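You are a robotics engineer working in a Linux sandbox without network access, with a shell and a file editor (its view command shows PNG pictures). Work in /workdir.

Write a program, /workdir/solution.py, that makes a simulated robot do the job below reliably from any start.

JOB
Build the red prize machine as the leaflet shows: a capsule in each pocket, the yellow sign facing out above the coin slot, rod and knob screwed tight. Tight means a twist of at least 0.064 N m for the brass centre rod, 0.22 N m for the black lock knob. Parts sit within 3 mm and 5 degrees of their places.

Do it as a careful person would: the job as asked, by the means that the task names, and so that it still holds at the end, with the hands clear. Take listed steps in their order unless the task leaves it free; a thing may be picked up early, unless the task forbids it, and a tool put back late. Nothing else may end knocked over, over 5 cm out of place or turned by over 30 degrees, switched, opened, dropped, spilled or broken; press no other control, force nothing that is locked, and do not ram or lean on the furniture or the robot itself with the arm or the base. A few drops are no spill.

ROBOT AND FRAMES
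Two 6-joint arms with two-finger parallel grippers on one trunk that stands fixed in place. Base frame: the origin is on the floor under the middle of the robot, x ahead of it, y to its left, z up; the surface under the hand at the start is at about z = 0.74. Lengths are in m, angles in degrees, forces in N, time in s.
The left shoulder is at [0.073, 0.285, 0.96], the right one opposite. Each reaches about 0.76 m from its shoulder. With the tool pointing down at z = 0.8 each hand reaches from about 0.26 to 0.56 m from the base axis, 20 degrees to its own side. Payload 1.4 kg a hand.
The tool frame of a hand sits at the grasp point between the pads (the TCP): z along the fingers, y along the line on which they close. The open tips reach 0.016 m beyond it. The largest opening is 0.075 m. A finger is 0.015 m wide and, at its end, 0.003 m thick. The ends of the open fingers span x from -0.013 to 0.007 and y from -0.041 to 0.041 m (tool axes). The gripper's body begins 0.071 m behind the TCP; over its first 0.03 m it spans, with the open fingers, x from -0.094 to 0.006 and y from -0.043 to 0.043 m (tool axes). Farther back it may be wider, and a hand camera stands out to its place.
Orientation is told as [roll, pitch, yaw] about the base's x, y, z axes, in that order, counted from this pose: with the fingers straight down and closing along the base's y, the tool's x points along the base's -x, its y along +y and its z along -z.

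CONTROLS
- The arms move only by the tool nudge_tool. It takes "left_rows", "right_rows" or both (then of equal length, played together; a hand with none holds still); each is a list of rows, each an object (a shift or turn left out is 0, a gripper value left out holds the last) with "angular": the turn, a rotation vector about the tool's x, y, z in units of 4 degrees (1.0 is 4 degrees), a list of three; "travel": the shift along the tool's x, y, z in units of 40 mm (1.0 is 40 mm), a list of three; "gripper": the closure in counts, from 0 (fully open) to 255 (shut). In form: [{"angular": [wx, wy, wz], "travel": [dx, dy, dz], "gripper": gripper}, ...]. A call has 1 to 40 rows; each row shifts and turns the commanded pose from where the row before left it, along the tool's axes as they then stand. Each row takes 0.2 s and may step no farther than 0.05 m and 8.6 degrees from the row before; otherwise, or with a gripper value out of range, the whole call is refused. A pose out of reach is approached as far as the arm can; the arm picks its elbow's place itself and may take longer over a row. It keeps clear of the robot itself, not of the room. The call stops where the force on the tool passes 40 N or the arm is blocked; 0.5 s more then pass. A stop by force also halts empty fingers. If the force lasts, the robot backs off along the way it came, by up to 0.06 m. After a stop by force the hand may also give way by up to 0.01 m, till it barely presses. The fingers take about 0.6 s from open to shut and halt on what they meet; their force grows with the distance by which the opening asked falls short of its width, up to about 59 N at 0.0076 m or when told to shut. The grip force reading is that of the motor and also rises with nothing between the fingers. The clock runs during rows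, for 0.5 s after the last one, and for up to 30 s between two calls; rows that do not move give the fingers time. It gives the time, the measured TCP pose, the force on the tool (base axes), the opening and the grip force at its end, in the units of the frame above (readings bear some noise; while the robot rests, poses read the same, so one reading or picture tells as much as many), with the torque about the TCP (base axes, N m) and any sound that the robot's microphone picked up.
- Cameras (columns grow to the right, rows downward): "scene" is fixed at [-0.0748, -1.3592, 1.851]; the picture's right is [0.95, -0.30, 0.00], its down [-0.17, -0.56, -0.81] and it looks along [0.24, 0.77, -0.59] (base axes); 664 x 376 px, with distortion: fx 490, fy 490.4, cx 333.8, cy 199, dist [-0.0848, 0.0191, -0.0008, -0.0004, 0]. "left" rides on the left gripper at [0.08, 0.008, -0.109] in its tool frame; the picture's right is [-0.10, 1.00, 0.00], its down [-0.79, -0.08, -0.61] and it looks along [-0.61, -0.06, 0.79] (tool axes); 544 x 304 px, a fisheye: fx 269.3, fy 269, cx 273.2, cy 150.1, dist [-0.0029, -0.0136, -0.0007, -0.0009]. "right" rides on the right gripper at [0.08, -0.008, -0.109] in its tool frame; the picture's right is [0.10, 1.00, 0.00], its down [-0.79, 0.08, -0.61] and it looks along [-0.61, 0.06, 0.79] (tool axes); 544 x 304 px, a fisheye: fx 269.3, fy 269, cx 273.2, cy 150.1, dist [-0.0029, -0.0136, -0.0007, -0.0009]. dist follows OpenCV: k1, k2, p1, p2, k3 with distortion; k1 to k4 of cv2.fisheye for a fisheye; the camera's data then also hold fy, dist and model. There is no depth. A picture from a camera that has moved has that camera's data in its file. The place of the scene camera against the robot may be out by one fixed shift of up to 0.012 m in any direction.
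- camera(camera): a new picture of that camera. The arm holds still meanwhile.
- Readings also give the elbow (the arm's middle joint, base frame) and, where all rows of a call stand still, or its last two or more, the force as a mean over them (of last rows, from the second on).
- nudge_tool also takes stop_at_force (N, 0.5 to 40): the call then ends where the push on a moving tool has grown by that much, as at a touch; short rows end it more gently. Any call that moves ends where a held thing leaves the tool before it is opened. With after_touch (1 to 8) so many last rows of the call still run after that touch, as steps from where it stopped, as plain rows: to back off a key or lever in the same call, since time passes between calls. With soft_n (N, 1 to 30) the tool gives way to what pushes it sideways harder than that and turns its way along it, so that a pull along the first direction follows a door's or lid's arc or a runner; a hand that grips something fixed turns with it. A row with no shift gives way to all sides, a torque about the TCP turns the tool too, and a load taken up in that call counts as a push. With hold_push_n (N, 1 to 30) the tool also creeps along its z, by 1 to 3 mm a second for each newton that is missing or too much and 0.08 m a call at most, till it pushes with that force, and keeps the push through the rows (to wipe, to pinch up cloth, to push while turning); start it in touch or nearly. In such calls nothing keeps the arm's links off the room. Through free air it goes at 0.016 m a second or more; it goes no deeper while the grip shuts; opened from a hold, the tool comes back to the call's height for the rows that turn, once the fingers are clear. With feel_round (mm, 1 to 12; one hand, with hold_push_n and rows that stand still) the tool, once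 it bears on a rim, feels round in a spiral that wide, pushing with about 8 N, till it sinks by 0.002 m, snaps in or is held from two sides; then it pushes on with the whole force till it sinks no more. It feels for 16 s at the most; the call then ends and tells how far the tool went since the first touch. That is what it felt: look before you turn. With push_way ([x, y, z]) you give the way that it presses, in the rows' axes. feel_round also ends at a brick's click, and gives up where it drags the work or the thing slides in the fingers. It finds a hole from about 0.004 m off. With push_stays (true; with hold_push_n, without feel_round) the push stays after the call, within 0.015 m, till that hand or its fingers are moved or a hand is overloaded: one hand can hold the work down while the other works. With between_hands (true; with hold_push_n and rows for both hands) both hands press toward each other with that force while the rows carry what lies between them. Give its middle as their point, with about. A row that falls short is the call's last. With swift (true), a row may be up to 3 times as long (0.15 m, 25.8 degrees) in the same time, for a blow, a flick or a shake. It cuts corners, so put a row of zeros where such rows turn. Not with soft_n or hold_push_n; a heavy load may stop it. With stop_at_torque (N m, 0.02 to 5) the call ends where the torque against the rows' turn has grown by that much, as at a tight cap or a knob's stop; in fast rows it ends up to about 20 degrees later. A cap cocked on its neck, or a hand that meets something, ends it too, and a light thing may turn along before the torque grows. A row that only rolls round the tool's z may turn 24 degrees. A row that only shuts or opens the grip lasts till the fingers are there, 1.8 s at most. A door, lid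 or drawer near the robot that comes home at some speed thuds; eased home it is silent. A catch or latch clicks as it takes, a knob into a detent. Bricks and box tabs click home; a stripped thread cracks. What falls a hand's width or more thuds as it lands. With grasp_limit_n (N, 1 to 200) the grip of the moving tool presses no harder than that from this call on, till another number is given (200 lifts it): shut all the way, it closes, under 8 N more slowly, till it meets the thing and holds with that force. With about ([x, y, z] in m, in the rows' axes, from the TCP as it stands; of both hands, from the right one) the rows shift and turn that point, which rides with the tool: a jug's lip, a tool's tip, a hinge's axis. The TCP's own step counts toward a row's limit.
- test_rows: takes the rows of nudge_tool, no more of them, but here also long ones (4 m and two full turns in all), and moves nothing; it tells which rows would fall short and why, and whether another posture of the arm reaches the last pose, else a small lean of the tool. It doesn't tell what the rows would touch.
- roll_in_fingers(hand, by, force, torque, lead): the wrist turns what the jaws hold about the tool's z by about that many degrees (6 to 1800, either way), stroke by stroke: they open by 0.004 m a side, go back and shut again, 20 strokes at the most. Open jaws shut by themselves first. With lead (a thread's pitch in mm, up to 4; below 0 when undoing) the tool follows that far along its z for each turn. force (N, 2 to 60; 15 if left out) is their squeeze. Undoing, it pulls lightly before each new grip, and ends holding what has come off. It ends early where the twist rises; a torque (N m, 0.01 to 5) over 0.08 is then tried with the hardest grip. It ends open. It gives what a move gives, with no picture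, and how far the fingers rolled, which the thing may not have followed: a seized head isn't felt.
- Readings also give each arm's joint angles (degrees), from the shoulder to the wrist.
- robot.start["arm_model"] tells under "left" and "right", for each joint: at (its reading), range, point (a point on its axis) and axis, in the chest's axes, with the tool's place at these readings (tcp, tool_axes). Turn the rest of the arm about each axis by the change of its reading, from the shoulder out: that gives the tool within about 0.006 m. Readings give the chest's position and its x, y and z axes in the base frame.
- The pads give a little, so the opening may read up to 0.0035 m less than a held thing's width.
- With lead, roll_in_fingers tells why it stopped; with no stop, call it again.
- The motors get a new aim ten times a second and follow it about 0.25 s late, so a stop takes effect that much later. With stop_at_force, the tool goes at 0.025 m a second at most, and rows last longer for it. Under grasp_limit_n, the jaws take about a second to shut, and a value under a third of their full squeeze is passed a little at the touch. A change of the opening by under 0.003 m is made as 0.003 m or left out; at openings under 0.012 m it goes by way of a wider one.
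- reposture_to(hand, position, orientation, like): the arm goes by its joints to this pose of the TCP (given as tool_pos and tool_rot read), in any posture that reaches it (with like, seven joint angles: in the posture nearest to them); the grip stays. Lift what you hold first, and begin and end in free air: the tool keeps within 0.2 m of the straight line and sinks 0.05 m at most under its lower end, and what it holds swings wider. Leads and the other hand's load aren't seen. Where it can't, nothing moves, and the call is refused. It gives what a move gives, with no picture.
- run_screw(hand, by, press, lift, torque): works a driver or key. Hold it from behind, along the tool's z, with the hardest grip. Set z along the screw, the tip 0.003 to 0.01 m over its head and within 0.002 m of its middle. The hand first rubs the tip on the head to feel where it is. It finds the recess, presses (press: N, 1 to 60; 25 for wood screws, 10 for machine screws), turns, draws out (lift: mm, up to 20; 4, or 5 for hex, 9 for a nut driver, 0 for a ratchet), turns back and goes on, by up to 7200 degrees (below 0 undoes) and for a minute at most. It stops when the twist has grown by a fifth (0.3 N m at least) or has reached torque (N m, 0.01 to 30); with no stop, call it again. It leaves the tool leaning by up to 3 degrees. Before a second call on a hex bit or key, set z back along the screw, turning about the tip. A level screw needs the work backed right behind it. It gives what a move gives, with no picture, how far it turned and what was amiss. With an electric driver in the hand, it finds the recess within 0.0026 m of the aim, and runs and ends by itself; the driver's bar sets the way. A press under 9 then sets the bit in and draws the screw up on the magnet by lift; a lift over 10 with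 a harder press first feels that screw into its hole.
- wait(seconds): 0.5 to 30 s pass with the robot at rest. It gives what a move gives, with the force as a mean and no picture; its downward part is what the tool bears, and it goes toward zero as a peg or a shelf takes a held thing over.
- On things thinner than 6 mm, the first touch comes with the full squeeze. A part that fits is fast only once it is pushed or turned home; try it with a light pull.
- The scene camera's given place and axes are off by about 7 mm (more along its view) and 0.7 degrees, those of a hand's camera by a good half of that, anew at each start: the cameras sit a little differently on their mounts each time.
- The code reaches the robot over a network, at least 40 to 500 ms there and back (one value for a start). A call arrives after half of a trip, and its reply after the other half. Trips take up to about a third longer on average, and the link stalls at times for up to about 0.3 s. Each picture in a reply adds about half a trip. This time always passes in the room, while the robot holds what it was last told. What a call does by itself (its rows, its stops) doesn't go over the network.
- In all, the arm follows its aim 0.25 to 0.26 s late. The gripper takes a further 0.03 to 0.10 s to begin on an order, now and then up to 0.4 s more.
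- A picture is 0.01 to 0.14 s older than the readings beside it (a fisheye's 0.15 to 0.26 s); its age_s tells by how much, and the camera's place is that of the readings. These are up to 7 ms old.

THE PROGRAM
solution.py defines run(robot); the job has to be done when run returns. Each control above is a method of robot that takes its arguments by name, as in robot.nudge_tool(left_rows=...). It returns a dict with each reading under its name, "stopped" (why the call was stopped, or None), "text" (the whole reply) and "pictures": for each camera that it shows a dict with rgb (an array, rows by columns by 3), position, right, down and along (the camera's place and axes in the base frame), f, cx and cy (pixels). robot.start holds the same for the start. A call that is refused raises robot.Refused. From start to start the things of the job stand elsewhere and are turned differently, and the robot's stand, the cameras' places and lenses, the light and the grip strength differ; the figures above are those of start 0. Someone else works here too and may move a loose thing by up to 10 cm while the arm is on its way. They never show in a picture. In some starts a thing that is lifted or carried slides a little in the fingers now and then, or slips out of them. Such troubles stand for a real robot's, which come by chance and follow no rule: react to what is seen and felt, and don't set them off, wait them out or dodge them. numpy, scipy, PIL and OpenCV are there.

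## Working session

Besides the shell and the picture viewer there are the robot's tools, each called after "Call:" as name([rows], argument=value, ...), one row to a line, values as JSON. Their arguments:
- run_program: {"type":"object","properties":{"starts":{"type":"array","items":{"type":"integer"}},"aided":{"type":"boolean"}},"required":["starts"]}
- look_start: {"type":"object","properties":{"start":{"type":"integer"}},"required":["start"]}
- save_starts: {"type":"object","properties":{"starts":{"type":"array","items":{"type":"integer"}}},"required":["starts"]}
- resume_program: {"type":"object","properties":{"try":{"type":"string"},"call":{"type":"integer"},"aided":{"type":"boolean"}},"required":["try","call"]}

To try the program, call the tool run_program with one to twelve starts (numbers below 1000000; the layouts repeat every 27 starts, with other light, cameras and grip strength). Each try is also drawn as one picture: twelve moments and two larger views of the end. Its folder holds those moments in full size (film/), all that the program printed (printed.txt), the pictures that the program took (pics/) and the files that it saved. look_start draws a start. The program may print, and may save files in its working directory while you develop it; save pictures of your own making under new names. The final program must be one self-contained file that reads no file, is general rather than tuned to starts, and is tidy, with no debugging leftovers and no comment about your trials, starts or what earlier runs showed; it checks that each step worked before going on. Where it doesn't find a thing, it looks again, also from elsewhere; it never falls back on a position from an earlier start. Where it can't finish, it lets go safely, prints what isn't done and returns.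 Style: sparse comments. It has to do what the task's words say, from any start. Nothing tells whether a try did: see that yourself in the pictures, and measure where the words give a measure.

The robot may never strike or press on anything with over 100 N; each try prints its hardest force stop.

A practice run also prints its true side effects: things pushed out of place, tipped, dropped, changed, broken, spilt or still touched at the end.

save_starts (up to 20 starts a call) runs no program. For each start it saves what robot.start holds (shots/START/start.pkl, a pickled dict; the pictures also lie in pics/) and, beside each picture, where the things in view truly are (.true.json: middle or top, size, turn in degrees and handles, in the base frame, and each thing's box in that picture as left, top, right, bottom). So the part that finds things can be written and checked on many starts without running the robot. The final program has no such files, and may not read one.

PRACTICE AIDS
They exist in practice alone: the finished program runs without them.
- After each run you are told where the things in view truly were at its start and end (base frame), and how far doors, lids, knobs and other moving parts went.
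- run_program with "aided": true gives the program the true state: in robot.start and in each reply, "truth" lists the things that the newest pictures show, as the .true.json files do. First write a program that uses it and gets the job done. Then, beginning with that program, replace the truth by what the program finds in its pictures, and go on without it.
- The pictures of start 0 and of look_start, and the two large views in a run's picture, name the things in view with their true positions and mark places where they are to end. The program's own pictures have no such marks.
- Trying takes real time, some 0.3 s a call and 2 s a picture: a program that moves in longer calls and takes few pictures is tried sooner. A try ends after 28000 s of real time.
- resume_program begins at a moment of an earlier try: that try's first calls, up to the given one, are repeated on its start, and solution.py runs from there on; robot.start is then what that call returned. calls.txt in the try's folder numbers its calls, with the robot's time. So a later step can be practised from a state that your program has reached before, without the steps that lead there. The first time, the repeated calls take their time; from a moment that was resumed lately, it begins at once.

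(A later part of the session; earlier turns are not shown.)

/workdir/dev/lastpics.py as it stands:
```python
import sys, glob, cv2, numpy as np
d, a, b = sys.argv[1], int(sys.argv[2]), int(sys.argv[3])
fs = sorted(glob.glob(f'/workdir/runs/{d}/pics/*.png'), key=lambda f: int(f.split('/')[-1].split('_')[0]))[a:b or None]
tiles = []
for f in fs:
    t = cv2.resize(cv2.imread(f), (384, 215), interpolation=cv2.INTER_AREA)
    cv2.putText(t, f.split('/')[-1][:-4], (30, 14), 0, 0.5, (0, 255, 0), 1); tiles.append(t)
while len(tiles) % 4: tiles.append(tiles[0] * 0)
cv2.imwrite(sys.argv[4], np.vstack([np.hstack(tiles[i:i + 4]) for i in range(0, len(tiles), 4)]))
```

Call:
run_program(starts=[179,181,203,204,206,207,208,216,220,223,226,228])

```text
start 179: the program ran to its end; ended at 2616 s after 1073 calls; force stops 0; side effects: none; picture: runs/039_start179/film.png
truly, at the start (base frame, m): prize machine base middle [0.441, -0.103, 0.791], turned 166.0 degrees; pocket wheel middle [0.539, 0.078, 0.758], turned -32.0 degrees; yellow capsule middle [0.397, 0.206, 0.76], turned -81.0 degrees; yellow capsule middle [0.404, 0.16, 0.76], turned -81.0 degrees; yellow capsule middle [0.411, 0.113, 0.76], turned -81.0 degrees; yellow capsule middle [0.418, 0.067, 0.76], turned -81.0 degrees; corner post middle [0.408, -0.304, 0.807], turned -78.0 degrees; corner post middle [0.416, -0.339, 0.807], turned -78.0 degrees; corner post middle [0.423, -0.374, 0.807], turned -78.0 degrees; corner post middle [0.431, -0.41, 0.807], turned -78.0 degrees; sign pane middle [0.602, -0.276, 0.795], turned -93.0 degrees; plain pane middle [0.638, -0.278, 0.795], turned -93.0 degrees; plain pane middle [0.674, -0.281, 0.795], turned -93.0 degrees; plain pane middle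 [0.709, -0.283, 0.795], turned -93.0 degrees; prize machine lid middle [0.597, 0.284, 0.754], turned -107.0 degrees; brass centre rod middle [0.438, -0.445, 0.811], turned -78.0 degrees
truly, at the end (base frame, m): prize machine base middle [0.453, -0.123, 0.791], turned 68.0 degrees; pocket wheel middle [0.442, -0.119, 0.85], turned -112.0 degrees; yellow capsule middle [0.431, -0.147, 0.848], turned 123.0 degrees; yellow capsule middle [0.415, -0.108, 0.848], turned -142.0 degrees; yellow capsule middle [0.469, -0.131, 0.848], turned -169.0 degrees; yellow capsule middle [0.454, -0.091, 0.848], turned -80.0 degrees; corner post middle [0.368, -0.15, 0.87], turned -22.0 degrees; corner post middle [0.474, -0.193, 0.87], turned -22.0 degrees; corner post middle [0.412, -0.045, 0.87], turned 68.0 degrees; corner post middle [0.517, -0.088, 0.87], turned 68.0 degrees; sign pane middle [0.496, -0.14, 0.882], turned 68.0 degrees; plain pane middle [0.464, -0.066, 0.882], turned 158.0 degrees; plain pane middle [0.42, -0.172, 0.882], turned 158.0 degrees; plain pane middle [0.39, -0.097, 0.882], turned -113.0 degrees; prize machine lid middle [0.443, -0.119, 0.94], turned 157.0 degrees; brass centre rod middle [0.442, -0.119, 0.901], turned 73.0 degrees
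The rod resists 0.1 N m after 6.0 turns.
The knob resists 0.3 N m after 6.1 turns.
The prize machine is built.

start 181: the program ran to its end; ended at 2465 s after 901 calls; force stops 0; side effects: none; picture: runs/039_start181/film.png
truly, at the start (base frame, m): prize machine base middle [0.465, -0.042, 0.791], turned 97.0 degrees; pocket wheel middle [0.536, 0.115, 0.758], turned -160.0 degrees; yellow capsule middle [0.392, 0.305, 0.76], turned -125.0 degrees; yellow capsule middle [0.364, 0.267, 0.76], turned -125.0 degrees; yellow capsule middle [0.337, 0.229, 0.76], turned -125.0 degrees; yellow capsule middle [0.31, 0.191, 0.76], turned -125.0 degrees; corner post middle [0.304, -0.194, 0.807], turned -74.0 degrees; corner post middle [0.314, -0.229, 0.807], turned -74.0 degrees; corner post middle [0.325, -0.263, 0.807], turned -74.0 degrees; corner post middle [0.335, -0.298, 0.807], turned -74.0 degrees; sign pane middle [0.454, -0.238, 0.795], turned -109.0 degrees; plain pane middle [0.489, -0.25, 0.795], turned -109.0 degrees; plain pane middle [0.523, -0.261, 0.795], turned -109.0 degrees; plain pane middle [0.557, -0.273, 0.795], turned -109.0 degrees; prize machine lid middle [0.555, 0.338, 0.754], turned -14.0 degrees; brass centre rod middle [0.345, -0.333, 0.811], turned -74.0 degrees
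truly, at the end (base frame, m): prize machine base middle [0.353, -0.027, 0.791], turned 175.0 degrees; pocket wheel middle [0.352, -0.038, 0.85], turned 175.0 degrees; yellow capsule middle [0.353, -0.01, 0.848], turned -153.0 degrees; yellow capsule middle [0.322, -0.036, 0.848], turned -126.0 degrees; yellow capsule middle [0.349, -0.068, 0.848], turned -125.0 degrees; yellow capsule middle [0.382, -0.04, 0.848], turned -124.0 degrees; corner post middle [0.29, -0.09, 0.87], turned -5.0 degrees; corner post middle [0.404, -0.099, 0.87], turned -4.0 degrees; corner post middle [0.299, 0.023, 0.87], turned 85.0 degrees; corner post middle [0.413, 0.014, 0.87], turned 85.0 degrees; sign pane middle [0.356, 0.019, 0.882], turned 175.0 degrees; plain pane middle [0.408, -0.043, 0.882], turned -95.0 degrees; plain pane middle [0.347, -0.095, 0.882], turned 175.0 degrees; plain pane middle [0.295, -0.033, 0.882], turned -94.0 degrees; prize machine lid middle [0.352, -0.038, 0.94], turned -95.0 degrees; brass centre rod middle [0.352, -0.038, 0.901], turned 88.0 degrees
The rod resists 0.1 N m after 6.0 turns.
The knob resists 0.3 N m after 6.1 turns.
The prize machine is built.

start 203: the program ran to its end; ended at 2332 s after 921 calls; force stops 0; side effects: none; picture: runs/039_start203/film.png
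truly, at the start (base frame, m): prize machine base middle [0.408, -0.048, 0.791], turned -91.0 degrees; pocket wheel middle [0.445, 0.115, 0.758], turned -100.0 degrees; yellow capsule middle [0.317, 0.261, 0.76], turned -96.0 degrees; yellow capsule middle [0.312, 0.215, 0.76], turned -96.0 degrees; yellow capsule middle [0.307, 0.168, 0.76], turned -96.0 degrees; yellow capsule middle [0.302, 0.121, 0.76], turned -96.0 degrees; corner post middle [0.281, -0.223, 0.807], turned -73.0 degrees; corner post middle [0.291, -0.257, 0.807], turned -73.0 degrees; corner post middle [0.301, -0.292, 0.807], turned -73.0 degrees; corner post middle [0.311, -0.326, 0.807], turned -73.0 degrees; sign pane middle [0.452, -0.32, 0.795], turned -76.0 degrees; plain pane middle [0.487, -0.311, 0.795], turned -76.0 degrees; plain pane middle [0.522, -0.303, 0.795], turned -76.0 degrees; plain pane middle [0.557, -0.294, 0.795], turned -76.0 degrees; prize machine lid middle [0.488, 0.294, 0.754], turned -69.0 degrees; brass centre rod middle [0.322, -0.361, 0.811], turned -73.0 degrees
truly, at the end (base frame, m): prize machine base middle [0.383, -0.084, 0.791], turned -11.0 degrees; pocket wheel middle [0.385, -0.073, 0.85], turned 169.0 degrees; yellow capsule middle [0.38, -0.103, 0.848], turned 108.0 degrees; yellow capsule middle [0.355, -0.068, 0.848], turned -160.0 degrees; yellow capsule middle [0.414, -0.079, 0.848], turned 170.0 degrees; yellow capsule middle [0.391, -0.043, 0.848], turned -133.0 degrees; corner post middle [0.318, -0.118, 0.87], turned -101.0 degrees; corner post middle [0.43, -0.14, 0.87], turned -11.0 degrees; corner post middle [0.341, -0.006, 0.87], turned 79.0 degrees; corner post middle [0.453, -0.029, 0.87], turned 79.0 degrees; sign pane middle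 [0.374, -0.129, 0.882], turned -11.0 degrees; plain pane middle [0.397, -0.017, 0.882], turned -11.0 degrees; plain pane middle [0.441, -0.084, 0.882], turned 78.0 degrees; plain pane middle [0.33, -0.062, 0.882], turned 78.0 degrees; prize machine lid middle [0.386, -0.074, 0.94], turned 169.0 degrees; brass centre rod middle [0.385, -0.073, 0.901], turned 55.0 degrees
The rod resists 0.1 N m after 6.0 turns.
The knob resists 0.3 N m after 6.1 turns.
The prize machine is built.

start 204: the program ran to its end; ended at 803 s after 347 calls; force stops 0; side effects: none; picture: runs/039_start204/film.png
truly, at the start (base frame, m): prize machine base middle [0.482, 0.081, 0.791], turned 172.0 degrees; pocket wheel middle [0.584, 0.27, 0.758], turned -168.0 degrees; yellow capsule middle [0.435, 0.399, 0.76], turned -95.0 degrees; yellow capsule middle [0.431, 0.352, 0.76], turned -95.0 degrees; yellow capsule middle [0.427, 0.305, 0.76], turned -95.0 degrees; yellow capsule middle [0.423, 0.258, 0.76], turned -95.0 degrees; corner post middle [0.442, -0.082, 0.807], turned -124.0 degrees; corner post middle [0.422, -0.111, 0.807], turned -124.0 degrees; corner post middle [0.401, -0.141, 0.807], turned -124.0 degrees; corner post middle [0.381, -0.171, 0.807], turned -124.0 degrees; sign pane middle [0.574, -0.165, 0.795], turned -78.0 degrees; plain pane middle [0.609, -0.158, 0.795], turned -78.0 degrees; plain pane middle [0.644, -0.15, 0.795], turned -78.0 degrees; plain pane middle [0.68, -0.142, 0.795], turned -78.0 degrees; prize machine lid middle [0.58, 0.445, 0.754], turned 177.0 degrees; brass centre rod middle [0.361, -0.2, 0.811], turned -124.0 degrees
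truly, at the end (base frame, m): prize machine base middle [0.385, 0.048, 0.791], turned -176.0 degrees; pocket wheel middle [0.386, 0.037, 0.85], turned 94.0 degrees; yellow capsule middle [0.435, 0.399, 0.76], turned -95.0 degrees; yellow capsule middle [0.431, 0.321, 0.76], turned -96.0 degrees; yellow capsule middle [0.389, 0.007, 0.848], turned -117.0 degrees; yellow capsule middle [0.416, 0.039, 0.848], turned -86.0 degrees; corner post middle [0.442, -0.082, 0.807], turned -124.0 degrees; corner post middle [0.422, -0.111, 0.807], turned -124.0 degrees; corner post middle [0.401, -0.141, 0.807], turned -124.0 degrees; corner post middle [0.381, -0.171, 0.807], turned -124.0 degrees; sign pane middle [0.574, -0.165, 0.795], turned -78.0 degrees; plain pane middle [0.609, -0.158, 0.795], turned -78.0 degrees; plain pane middle [0.644, -0.15, 0.795], turned -78.0 degrees; plain pane middle [0.68, -0.142, 0.795], turned -78.0 degrees; prize machine lid middle [0.58, 0.445, 0.754], turned 177.0 degrees; brass centre rod middle [0.361, -0.2, 0.811], turned -124.0 degrees
Stopped: the capsule tray is not to be seen. Not done: capsules, rod, posts, panes, lid, knob.

start 206: the program ran to its end; ended at 2518 s after 1060 calls; force stops 1, the hardest at 40 N; side effects: none; picture: runs/039_start206/film.png
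truly, at the start (base frame, m): prize machine base middle [0.441, -0.103, 0.791], turned 166.0 degrees; pocket wheel middle [0.539, 0.078, 0.758], turned -32.0 degrees; yellow capsule middle [0.397, 0.206, 0.76], turned -81.0 degrees; yellow capsule middle [0.404, 0.16, 0.76], turned -81.0 degrees; yellow capsule middle [0.411, 0.113, 0.76], turned -81.0 degrees; yellow capsule middle [0.418, 0.067, 0.76], turned -81.0 degrees; corner post middle [0.408, -0.304, 0.807], turned -78.0 degrees; corner post middle [0.416, -0.339, 0.807], turned -78.0 degrees; corner post middle [0.423, -0.374, 0.807], turned -78.0 degrees; corner post middle [0.431, -0.41, 0.807], turned -78.0 degrees; sign pane middle [0.602, -0.276, 0.795], turned -93.0 degrees; plain pane middle [0.638, -0.278, 0.795], turned -93.0 degrees; plain pane middle [0.674, -0.281, 0.795], turned -93.0 degrees; plain pane middle [0.709, -0.283, 0.795], turned -93.0 degrees; prize machine lid middle [0.597, 0.284, 0.754], turned -107.0 degrees; brass centre rod middle [0.438, -0.445, 0.811], turned -78.0 degrees
truly, at the end (base frame, m): prize machine base middle [0.45, -0.117, 0.791], turned 67.0 degrees; pocket wheel middle [0.44, -0.112, 0.85], turned -114.0 degrees; yellow capsule middle [0.428, -0.138, 0.848], turned -82.0 degrees; yellow capsule middle [0.412, -0.099, 0.848], turned -144.0 degrees; yellow capsule middle [0.468, -0.123, 0.848], turned -145.0 degrees; yellow capsule middle [0.453, -0.085, 0.848], turned -82.0 degrees; corner post middle [0.365, -0.142, 0.87], turned -23.0 degrees; corner post middle [0.47, -0.187, 0.87], turned -23.0 degrees; corner post middle [0.411, -0.037, 0.87], turned 67.0 degrees; corner post middle [0.515, -0.082, 0.87], turned 66.0 degrees; sign pane middle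 [0.493, -0.135, 0.882], turned 66.0 degrees; plain pane middle [0.463, -0.06, 0.882], turned 156.0 degrees; plain pane middle [0.417, -0.165, 0.882], turned 156.0 degrees; plain pane middle [0.388, -0.089, 0.882], turned -113.0 degrees; prize machine lid middle [0.44, -0.112, 0.94], turned 156.0 degrees; brass centre rod middle [0.44, -0.112, 0.901], turned 69.0 degrees
The rod resists 0.1 N m after 6.0 turns.
The knob resists 0.3 N m after 6.1 turns.
The prize machine is built.

start 207: the program ran to its end; ended at 2643 s after 1042 calls; force stops 0; side effects: none; picture: runs/039_start207/film.png
truly, at the start (base frame, m): prize machine base middle [0.452, -0.007, 0.791], turned 75.0 degrees; pocket wheel middle [0.654, -0.029, 0.758], turned 76.0 degrees; yellow capsule middle [0.441, 0.265, 0.76], turned -116.0 degrees; yellow capsule middle [0.42, 0.222, 0.76], turned -116.0 degrees; yellow capsule middle [0.4, 0.18, 0.76], turned -116.0 degrees; yellow capsule middle [0.38, 0.138, 0.76], turned -116.0 degrees; corner post middle [0.438, -0.18, 0.807], turned -89.0 degrees; corner post middle [0.439, -0.216, 0.807], turned -89.0 degrees; corner post middle [0.44, -0.252, 0.807], turned -89.0 degrees; corner post middle [0.441, -0.288, 0.807], turned -89.0 degrees; sign pane middle [0.582, -0.18, 0.795], turned -118.0 degrees; plain pane middle [0.614, -0.197, 0.795], turned -118.0 degrees; plain pane middle [0.645, -0.214, 0.795], turned -118.0 degrees; plain pane middle [0.677, -0.231, 0.795], turned -118.0 degrees; prize machine lid middle [0.619, 0.421, 0.754], turned -74.0 degrees; brass centre rod middle [0.441, -0.324, 0.811], turned -89.0 degrees
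truly, at the end (base frame, m): prize machine base middle [0.414, -0.045, 0.791], turned 176.0 degrees; pocket wheel middle [0.413, -0.056, 0.85], turned 86.0 degrees; yellow capsule middle [0.443, -0.059, 0.848], turned 143.0 degrees; yellow capsule middle [0.412, -0.086, 0.848], turned 117.0 degrees; yellow capsule middle [0.415, -0.027, 0.848], turned -123.0 degrees; corner post middle [0.352, -0.109, 0.87], turned -94.0 degrees; corner post middle [0.36, 0.005, 0.87], turned -94.0 degrees; corner post middle [0.466, -0.117, 0.87], turned -4.0 degrees; corner post middle [0.474, -0.003, 0.87], turned -94.0 degrees; sign pane middle [0.417, 0.001, 0.882], turned 176.0 degrees; plain pane middle [0.469, -0.06, 0.882], turned -94.0 degrees; plain pane middle [0.409, -0.113, 0.882], turned 176.0 degrees; plain pane middle [0.356, -0.052, 0.882], turned -94.0 degrees; prize machine lid middle [0.413, -0.056, 0.94], turned -94.0 degrees; brass centre rod middle [0.413, -0.056, 0.901], turned 62.0 degrees; black lock knob middle [0.413, -0.056, 0.963], turned -178.0 degrees
The rod resists 0.1 N m after 6.0 turns.
The knob resists 0.3 N m after 6.1 turns.
The prize machine is built.

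start 208: the program ran to its end; ended at 2536 s after 937 calls; force stops 0; side effects: none; picture: runs/039_start208/film.png
truly, at the start (base frame, m): prize machine base middle [0.465, -0.042, 0.791], turned 97.0 degrees; pocket wheel middle [0.536, 0.115, 0.758], turned -160.0 degrees; yellow capsule middle [0.392, 0.305, 0.76], turned -125.0 degrees; yellow capsule middle [0.364, 0.267, 0.76], turned -125.0 degrees; yellow capsule middle [0.337, 0.229, 0.76], turned -125.0 degrees; yellow capsule middle [0.31, 0.191, 0.76], turned -125.0 degrees; corner post middle [0.304, -0.194, 0.807], turned -74.0 degrees; corner post middle [0.314, -0.229, 0.807], turned -74.0 degrees; corner post middle [0.325, -0.263, 0.807], turned -74.0 degrees; corner post middle [0.335, -0.298, 0.807], turned -74.0 degrees; sign pane middle [0.454, -0.238, 0.795], turned -109.0 degrees; plain pane middle [0.489, -0.25, 0.795], turned -109.0 degrees; plain pane middle [0.523, -0.261, 0.795], turned -109.0 degrees; plain pane middle [0.557, -0.273, 0.795], turned -109.0 degrees; prize machine lid middle [0.555, 0.338, 0.754], turned -14.0 degrees; brass centre rod middle [0.345, -0.333, 0.811], turned -74.0 degrees
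truly, at the end (base frame, m): prize machine base middle [0.35, -0.039, 0.791], turned 178.0 degrees; pocket wheel middle [0.349, -0.05, 0.85], turned 177.0 degrees; yellow capsule middle [0.319, -0.047, 0.848], turned -151.0 degrees; yellow capsule middle [0.348, -0.08, 0.848], turned -126.0 degrees; yellow capsule middle [0.379, -0.052, 0.848], turned 147.0 degrees; yellow capsule middle [0.351, -0.02, 0.848], turned -123.0 degrees; corner post middle [0.29, -0.105, 0.87], turned -93.0 degrees; corner post middle [0.295, 0.009, 0.87], turned 88.0 degrees; corner post middle [0.404, -0.11, 0.87], turned -2.0 degrees; corner post middle [0.409, 0.004, 0.87], turned -2.0 degrees; sign pane middle [0.352, 0.007, 0.882], turned 178.0 degrees; plain pane middle [0.407, -0.053, 0.882], turned -93.0 degrees; plain pane middle [0.292, -0.048, 0.882], turned -92.0 degrees; plain pane middle [0.347, -0.107, 0.882], turned 178.0 degrees; prize machine lid middle [0.349, -0.05, 0.94], turned -93.0 degrees; brass centre rod middle [0.35, -0.05, 0.901], turned 92.0 degrees
The rod resists 0.1 N m after 6.0 turns.
The knob resists 0.3 N m after 6.1 turns.
The prize machine is built.

start 216: the program ran to its end; ended at 1257 s after 515 calls; force stops 0; side effects: none; picture: runs/039_start216/film.png
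truly, at the start (base frame, m): prize machine base middle [0.36, -0.057, 0.791], turned -20.0 degrees; pocket wheel middle [0.53, 0.053, 0.758], turned -73.0 degrees; yellow capsule middle [0.265, 0.257, 0.76], turned -61.0 degrees; yellow capsule middle [0.288, 0.216, 0.76], turned -61.0 degrees; yellow capsule middle [0.311, 0.175, 0.76], turned -61.0 degrees; yellow capsule middle [0.334, 0.134, 0.76], turned -61.0 degrees; corner post middle [0.311, -0.196, 0.807], turned -90.0 degrees; corner post middle [0.311, -0.232, 0.807], turned -90.0 degrees; corner post middle [0.311, -0.268, 0.807], turned -90.0 degrees; corner post middle [0.311, -0.304, 0.807], turned -90.0 degrees; sign pane middle [0.523, -0.191, 0.795], turned -118.0 degrees; plain pane middle [0.554, -0.208, 0.795], turned -118.0 degrees; plain pane middle [0.586, -0.225, 0.795], turned -118.0 degrees; plain pane middle [0.618, -0.242, 0.795], turned -118.0 degrees; prize machine lid middle [0.504, 0.358, 0.754], turned -21.0 degrees; brass centre rod middle [0.311, -0.34, 0.811], turned -90.0 degrees
truly, at the end (base frame, m): prize machine base middle [0.31, -0.032, 0.791], turned -90.0 degrees; pocket wheel middle [0.321, -0.032, 0.85], turned -180.0 degrees; yellow capsule middle [0.321, -0.063, 0.848], turned -60.0 degrees; yellow capsule middle [0.293, -0.032, 0.848], turned -62.0 degrees; yellow capsule middle [0.321, -0.002, 0.848], turned -59.0 degrees; yellow capsule middle [0.352, -0.033, 0.848], turned -120.0 degrees; corner post middle [0.31, -0.196, 0.807], turned -88.0 degrees; corner post middle [0.253, -0.217, 0.771], turned -91.0 degrees; corner post middle [0.378, -0.089, 0.87], turned 0.0 degrees; corner post middle [0.379, 0.025, 0.87], turned 0.0 degrees; sign pane middle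 [0.523, -0.191, 0.795], turned -118.0 degrees; plain pane middle [0.554, -0.208, 0.795], turned -118.0 degrees; plain pane middle [0.586, -0.225, 0.795], turned -118.0 degrees; plain pane middle [0.618, -0.242, 0.795], turned -118.0 degrees; prize machine lid middle [0.504, 0.358, 0.754], turned -21.0 degrees; brass centre rod middle [0.321, -0.032, 0.901], turned 64.0 degrees
The rod resists 0.1 N m after 6.0 turns.
Stopped: the post is not under the hand. Not done: posts, panes, lid, knob.

start 220: the program ran to its end; ended at 2251 s after 893 calls; force stops 0; side effects: none; picture: runs/039_start220/film.png
truly, at the start (base frame, m): prize machine base middle [0.341, 0.001, 0.791], turned 174.0 degrees; pocket wheel middle [0.578, 0.12, 0.758], turned -56.0 degrees; yellow capsule middle [0.414, 0.301, 0.76], turned -109.0 degrees; yellow capsule middle [0.399, 0.257, 0.76], turned -109.0 degrees; yellow capsule middle [0.383, 0.212, 0.76], turned -109.0 degrees; yellow capsule middle [0.367, 0.168, 0.76], turned -109.0 degrees; corner post middle [0.323, -0.167, 0.807], turned -65.0 degrees; corner post middle [0.338, -0.199, 0.807], turned -65.0 degrees; corner post middle [0.353, -0.232, 0.807], turned -65.0 degrees; corner post middle [0.368, -0.265, 0.807], turned -65.0 degrees; sign pane middle [0.492, -0.233, 0.795], turned -94.0 degrees; plain pane middle [0.528, -0.236, 0.795], turned -94.0 degrees; plain pane middle [0.564, -0.239, 0.795], turned -94.0 degrees; plain pane middle [0.6, -0.242, 0.795], turned -94.0 degrees; prize machine lid middle [0.542, 0.45, 0.754], turned -27.0 degrees; brass centre rod middle [0.383, -0.297, 0.811], turned -65.0 degrees
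truly, at the end (base frame, m): prize machine base middle [0.341, 0.001, 0.791], turned 174.0 degrees; pocket wheel middle [0.34, -0.01, 0.85], turned 174.0 degrees; yellow capsule middle [0.343, 0.019, 0.848], turned -127.0 degrees; yellow capsule middle [0.312, -0.008, 0.848], turned -126.0 degrees; yellow capsule middle [0.338, -0.04, 0.848], turned -128.0 degrees; yellow capsule middle [0.37, -0.013, 0.848], turned -94.0 degrees; corner post middle [0.277, -0.06, 0.87], turned -6.0 degrees; corner post middle [0.391, -0.073, 0.87], turned -6.0 degrees; corner post middle [0.29, 0.053, 0.87], turned 84.0 degrees; corner post middle [0.403, 0.04, 0.87], turned 84.0 degrees; sign pane middle [0.346, 0.047, 0.882], turned 174.0 degrees; plain pane middle [0.397, -0.016, 0.882], turned -96.0 degrees; plain pane middle [0.334, -0.066, 0.882], turned 173.0 degrees; plain pane middle [0.284, -0.004, 0.882], turned -96.0 degrees; prize machine lid middle [0.34, -0.01, 0.94], turned -96.0 degrees; brass centre rod middle [0.34, -0.01, 0.901], turned 85.0 degrees
The rod resists 0.1 N m after 6.0 turns.
The knob resists 0.3 N m after 6.1 turns.
The prize machine is built.

start 223: the program ran to its end; ended at 2097 s after 856 calls; force stops 0; side effects: none; picture: runs/039_start223/film.png
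truly, at the start (base frame, m): prize machine base middle [0.438, 0.042, 0.791], turned -172.0 degrees; pocket wheel middle [0.661, 0.088, 0.758], turned -82.0 degrees; yellow capsule middle [0.465, 0.349, 0.76], turned -110.0 degrees; yellow capsule middle [0.45, 0.304, 0.76], turned -110.0 degrees; yellow capsule middle [0.434, 0.26, 0.76], turned -110.0 degrees; yellow capsule middle [0.418, 0.216, 0.76], turned -110.0 degrees; corner post middle [0.356, -0.106, 0.807], turned -91.0 degrees; corner post middle [0.355, -0.142, 0.807], turned -91.0 degrees; corner post middle [0.354, -0.178, 0.807], turned -91.0 degrees; corner post middle [0.354, -0.214, 0.807], turned -91.0 degrees; sign pane middle [0.47, -0.144, 0.795], turned -117.0 degrees; plain pane middle [0.502, -0.161, 0.795], turned -117.0 degrees; plain pane middle [0.534, -0.177, 0.795], turned -117.0 degrees; plain pane middle [0.566, -0.194, 0.795], turned -117.0 degrees; prize machine lid middle [0.613, 0.34, 0.754], turned 161.0 degrees; brass centre rod middle [0.353, -0.25, 0.811], turned -91.0 degrees
truly, at the end (base frame, m): prize machine base middle [0.383, 0.028, 0.791], turned -177.0 degrees; pocket wheel middle [0.383, 0.017, 0.85], turned -177.0 degrees; yellow capsule middle [0.382, 0.047, 0.848], turned -147.0 degrees; yellow capsule middle [0.354, 0.016, 0.848], turned -117.0 degrees; yellow capsule middle [0.386, -0.013, 0.848], turned -121.0 degrees; yellow capsule middle [0.413, 0.018, 0.848], turned -117.0 degrees; corner post middle [0.329, -0.043, 0.87], turned -87.0 degrees; corner post middle [0.324, 0.071, 0.87], turned -87.0 degrees; corner post middle [0.443, -0.038, 0.87], turned 3.0 degrees; corner post middle [0.438, 0.076, 0.87], turned -177.0 degrees; sign pane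 middle [0.38, 0.073, 0.882], turned -177.0 degrees; plain pane middle [0.44, 0.02, 0.882], turned -87.0 degrees; plain pane middle [0.326, 0.015, 0.882], turned -87.0 degrees; plain pane middle [0.385, -0.04, 0.882], turned -177.0 degrees; prize machine lid middle [0.383, 0.017, 0.94], turned 93.0 degrees; brass centre rod middle [0.383, 0.017, 0.901], turned 63.0 degrees
The rod resists 0.1 N m after 6.0 turns.
The knob resists 0.3 N m after 6.1 turns.
The prize machine is built.

start 226: the program ran to its end; ended at 2564 s after 1015 calls; force stops 0; side effects: none; picture: runs/039_start226/film.png
truly, at the start (base frame, m): prize machine base middle [0.607, 0.015, 0.791], turned -171.0 degrees; pocket wheel middle [0.343, 0.174, 0.758], turned -81.0 degrees; yellow capsule middle [0.446, 0.194, 0.76], turned -89.0 degrees; yellow capsule middle [0.447, 0.147, 0.76], turned -89.0 degrees; yellow capsule middle [0.447, 0.1, 0.76], turned -89.0 degrees; yellow capsule middle [0.448, 0.053, 0.76], turned -89.0 degrees; corner post middle [0.396, -0.17, 0.807], turned -100.0 degrees; corner post middle [0.39, -0.205, 0.807], turned -100.0 degrees; corner post middle [0.384, -0.241, 0.807], turned -100.0 degrees; corner post middle [0.378, -0.276, 0.807], turned -100.0 degrees; sign pane middle [0.608, -0.161, 0.795], turned -107.0 degrees; plain pane middle [0.643, -0.172, 0.795], turned -107.0 degrees; plain pane middle [0.677, -0.183, 0.795], turned -107.0 degrees; plain pane middle [0.711, -0.193, 0.795], turned -107.0 degrees; prize machine lid middle [0.6, 0.307, 0.754], turned 176.0 degrees; brass centre rod middle [0.372, -0.312, 0.811], turned -100.0 degrees
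truly, at the end (base frame, m): prize machine base middle [0.378, -0.059, 0.791], turned -92.0 degrees; pocket wheel middle [0.389, -0.06, 0.85], turned 178.0 degrees; yellow capsule middle [0.389, -0.09, 0.848], turned 138.0 degrees; yellow capsule middle [0.418, -0.061, 0.848], turned 176.0 degrees; yellow capsule middle [0.39, -0.03, 0.848], turned -92.0 degrees; corner post middle [0.33, -0.114, 0.87], turned -92.0 degrees; corner post middle [0.335, 0.0, 0.87], turned -92.0 degrees; corner post middle [0.444, -0.119, 0.87], turned 178.0 degrees; corner post middle [0.449, -0.005, 0.87], turned -92.0 degrees; sign pane middle [0.332, -0.057, 0.882], turned -93.0 degrees; plain pane middle [0.386, -0.116, 0.882], turned 178.0 degrees; plain pane middle [0.391, -0.003, 0.882], turned 178.0 degrees; plain pane middle [0.446, -0.062, 0.882], turned -92.0 degrees; prize machine lid middle [0.389, -0.06, 0.94], turned 88.0 degrees; brass centre rod middle [0.389, -0.06, 0.901], turned 63.0 degrees; black lock knob middle [0.389, -0.06, 0.963], turned 62.0 degrees
The rod resists 0.1 N m after 6.0 turns.
The knob resists 0.3 N m after 6.1 turns.
The prize machine is built.

start 228: the program ran to its end; ended at 2713 s after 1131 calls; force stops 0; side effects: none; picture: runs/039_start228/film.png
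truly, at the start (base frame, m): prize machine base middle [0.703, -0.1, 0.791], turned 89.0 degrees; pocket wheel middle [0.49, -0.103, 0.758], turned -31.0 degrees; yellow capsule middle [0.508, 0.185, 0.76], turned -78.0 degrees; yellow capsule middle [0.518, 0.139, 0.76], turned -78.0 degrees; yellow capsule middle [0.528, 0.093, 0.76], turned -78.0 degrees; yellow capsule middle [0.538, 0.047, 0.76], turned -78.0 degrees; corner post middle [0.486, -0.227, 0.807], turned -99.0 degrees; corner post middle [0.481, -0.263, 0.807], turned -99.0 degrees; corner post middle [0.475, -0.298, 0.807], turned -99.0 degrees; corner post middle [0.47, -0.334, 0.807], turned -99.0 degrees; sign pane middle [0.664, -0.292, 0.795], turned -85.0 degrees; plain pane middle [0.7, -0.289, 0.795], turned -85.0 degrees; plain pane middle [0.736, -0.286, 0.795], turned -85.0 degrees; plain pane middle [0.772, -0.284, 0.795], turned -85.0 degrees; prize machine lid middle [0.7, 0.235, 0.754], turned -31.0 degrees; brass centre rod middle [0.464, -0.369, 0.811], turned -99.0 degrees
truly, at the end (base frame, m): prize machine base middle [0.511, -0.116, 0.791], turned 80.0 degrees; pocket wheel middle [0.5, -0.114, 0.85], turned -10.0 degrees; yellow capsule middle [0.496, -0.143, 0.848], turned -66.0 degrees; yellow capsule middle [0.47, -0.109, 0.848], turned -130.0 degrees; yellow capsule middle [0.506, -0.084, 0.848], turned -40.0 degrees; yellow capsule middle [0.528, -0.118, 0.848], turned -130.0 degrees; corner post middle [0.434, -0.159, 0.87], turned -100.0 degrees; corner post middle [0.454, -0.047, 0.87], turned -100.0 degrees; corner post middle [0.546, -0.18, 0.87], turned -10.0 degrees; corner post middle [0.567, -0.068, 0.87], turned 170.0 degrees; sign pane middle [0.557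, -0.124, 0.882], turned 79.0 degrees; plain pane middle [0.51, -0.058, 0.882], turned -10.0 degrees; plain pane middle [0.444, -0.103, 0.882], turned 80.0 degrees; plain pane middle [0.49, -0.169, 0.882], turned -10.0 degrees; prize machine lid middle [0.5, -0.114, 0.94], turned -101.0 degrees; brass centre rod middle [0.5, -0.114, 0.901], turned 84.0 degrees
The rod resists 0.1 N m after 6.0 turns.
The knob resists 0.3 N m after 6.1 turns.
The prize machine is built.
```

```bash
cd /workdir; cmp solution.py dev/final_039.py && echo same; for s in 204 216; do ls runs/039_start$s/pics/*.png | sed 's/.*\///;s/.png//' | sort -n | awk '{a[NR]=$0} END {for(i=NR-36;i<=NR;i++) printf "%d:%s ", i-NR-1, a[i]; print ""}'; done; python3 dev/lastpics.py 039_start204 -24 -12 /tmp/a.png
```

```text
same
-37:311_left -36:313_left -35:315_left -34:317_left -33:319_left -32:321_left -31:323_left -30:326_left -29:328_left -28:330_left -27:332_left -26:334_left -25:336_left -24:338_left -23:340_left -22:342_left -21:344_left -20:346_left -19:349_left -18:351_left -17:353_left -16:355_left -15:357_left -14:359_left -13:361_left -12:363_left -11:365_left -10:369_right -9:371_right -8:373_right -7:375_right -6:378_left -5:380_left -4:382_left -3:385_right -2:387_right -1:389_right 
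-37:466_left -36:471_right -35:472_left -34:475_right -33:476_left -32:484_right -31:485_left -30:488_right -29:491_right -28:499_left -27:500_right -26:501_left -25:504_right -24:505_left -23:507_right -22:508_left -21:516_right -20:517_left -19:520_right -18:524_right -17:532_right -16:534_right -15:536_right -14:538_right -13:541_right -12:543_right -11:545_right -10:547_right -9:549_right -8:551_right -7:553_right -6:555_right -5:557_right -4:559_right -3:561_right -2:563_right -1:567_right 
```

View /tmp/a.png

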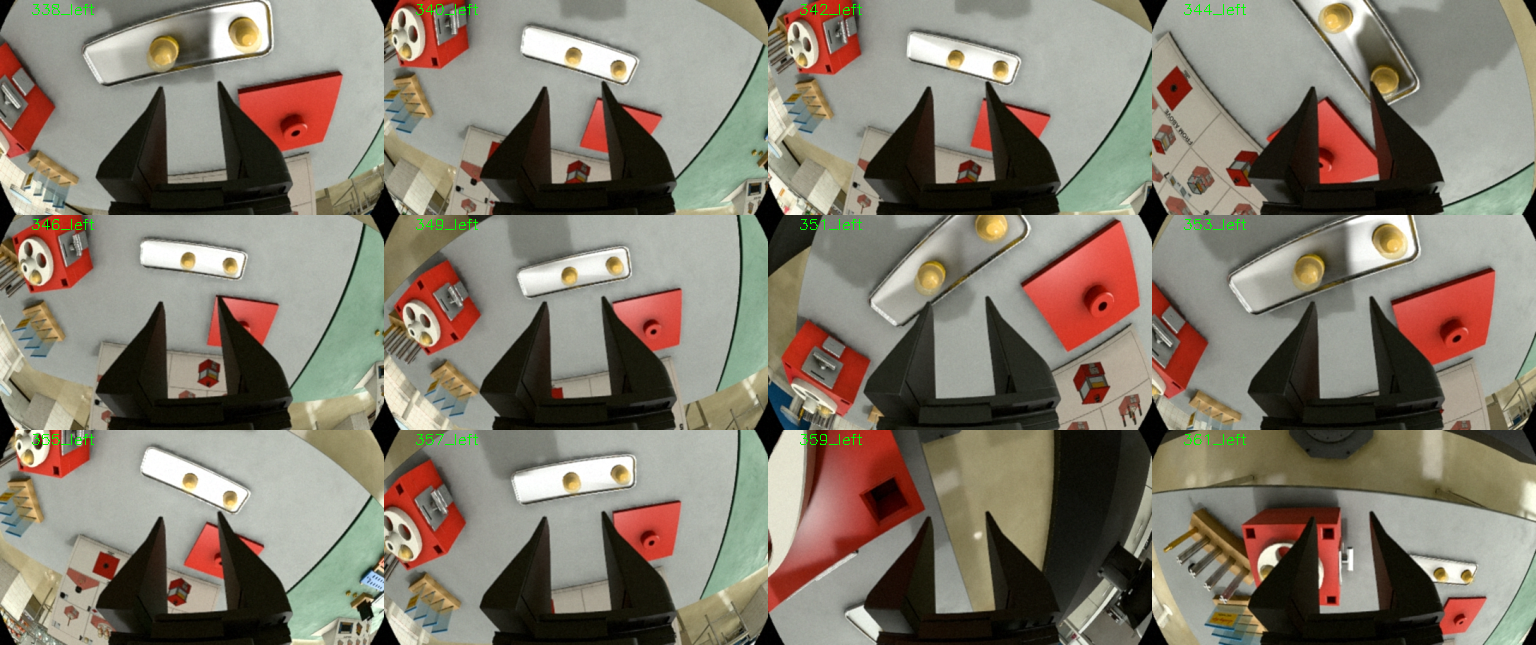

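```bash
cd /workdir && python3 dev/lastpics.py 039_start204 -52 -40 /tmp/a.png; python3 dev/lastpics.py 039_start216 -23 -11 /tmp/b.png; sed -n '462,480p' runs/039_start216/calls.txt | awk '{printf "%s:%s:%s ", $1, $2, substr($4,1,3)}'
```

```text
462:1170.0:cam 463:1175.7:nud 464:1178.0:nud 465:1178.2:cam 466:1182.1:nud 467:1186.5:nud 468:1186.6:cam 469:1189.6:nud 470:1194.0:nud 471:1195.6:nud 472:1198.7:nud 473:1203.1:nud 474:1204.3:nud 475:1205.7:nud 476:1205.8:cam 477:1208.5:nud 478:1208.6:cam 479:1210.0:nud 480:1210.1:cam 
```

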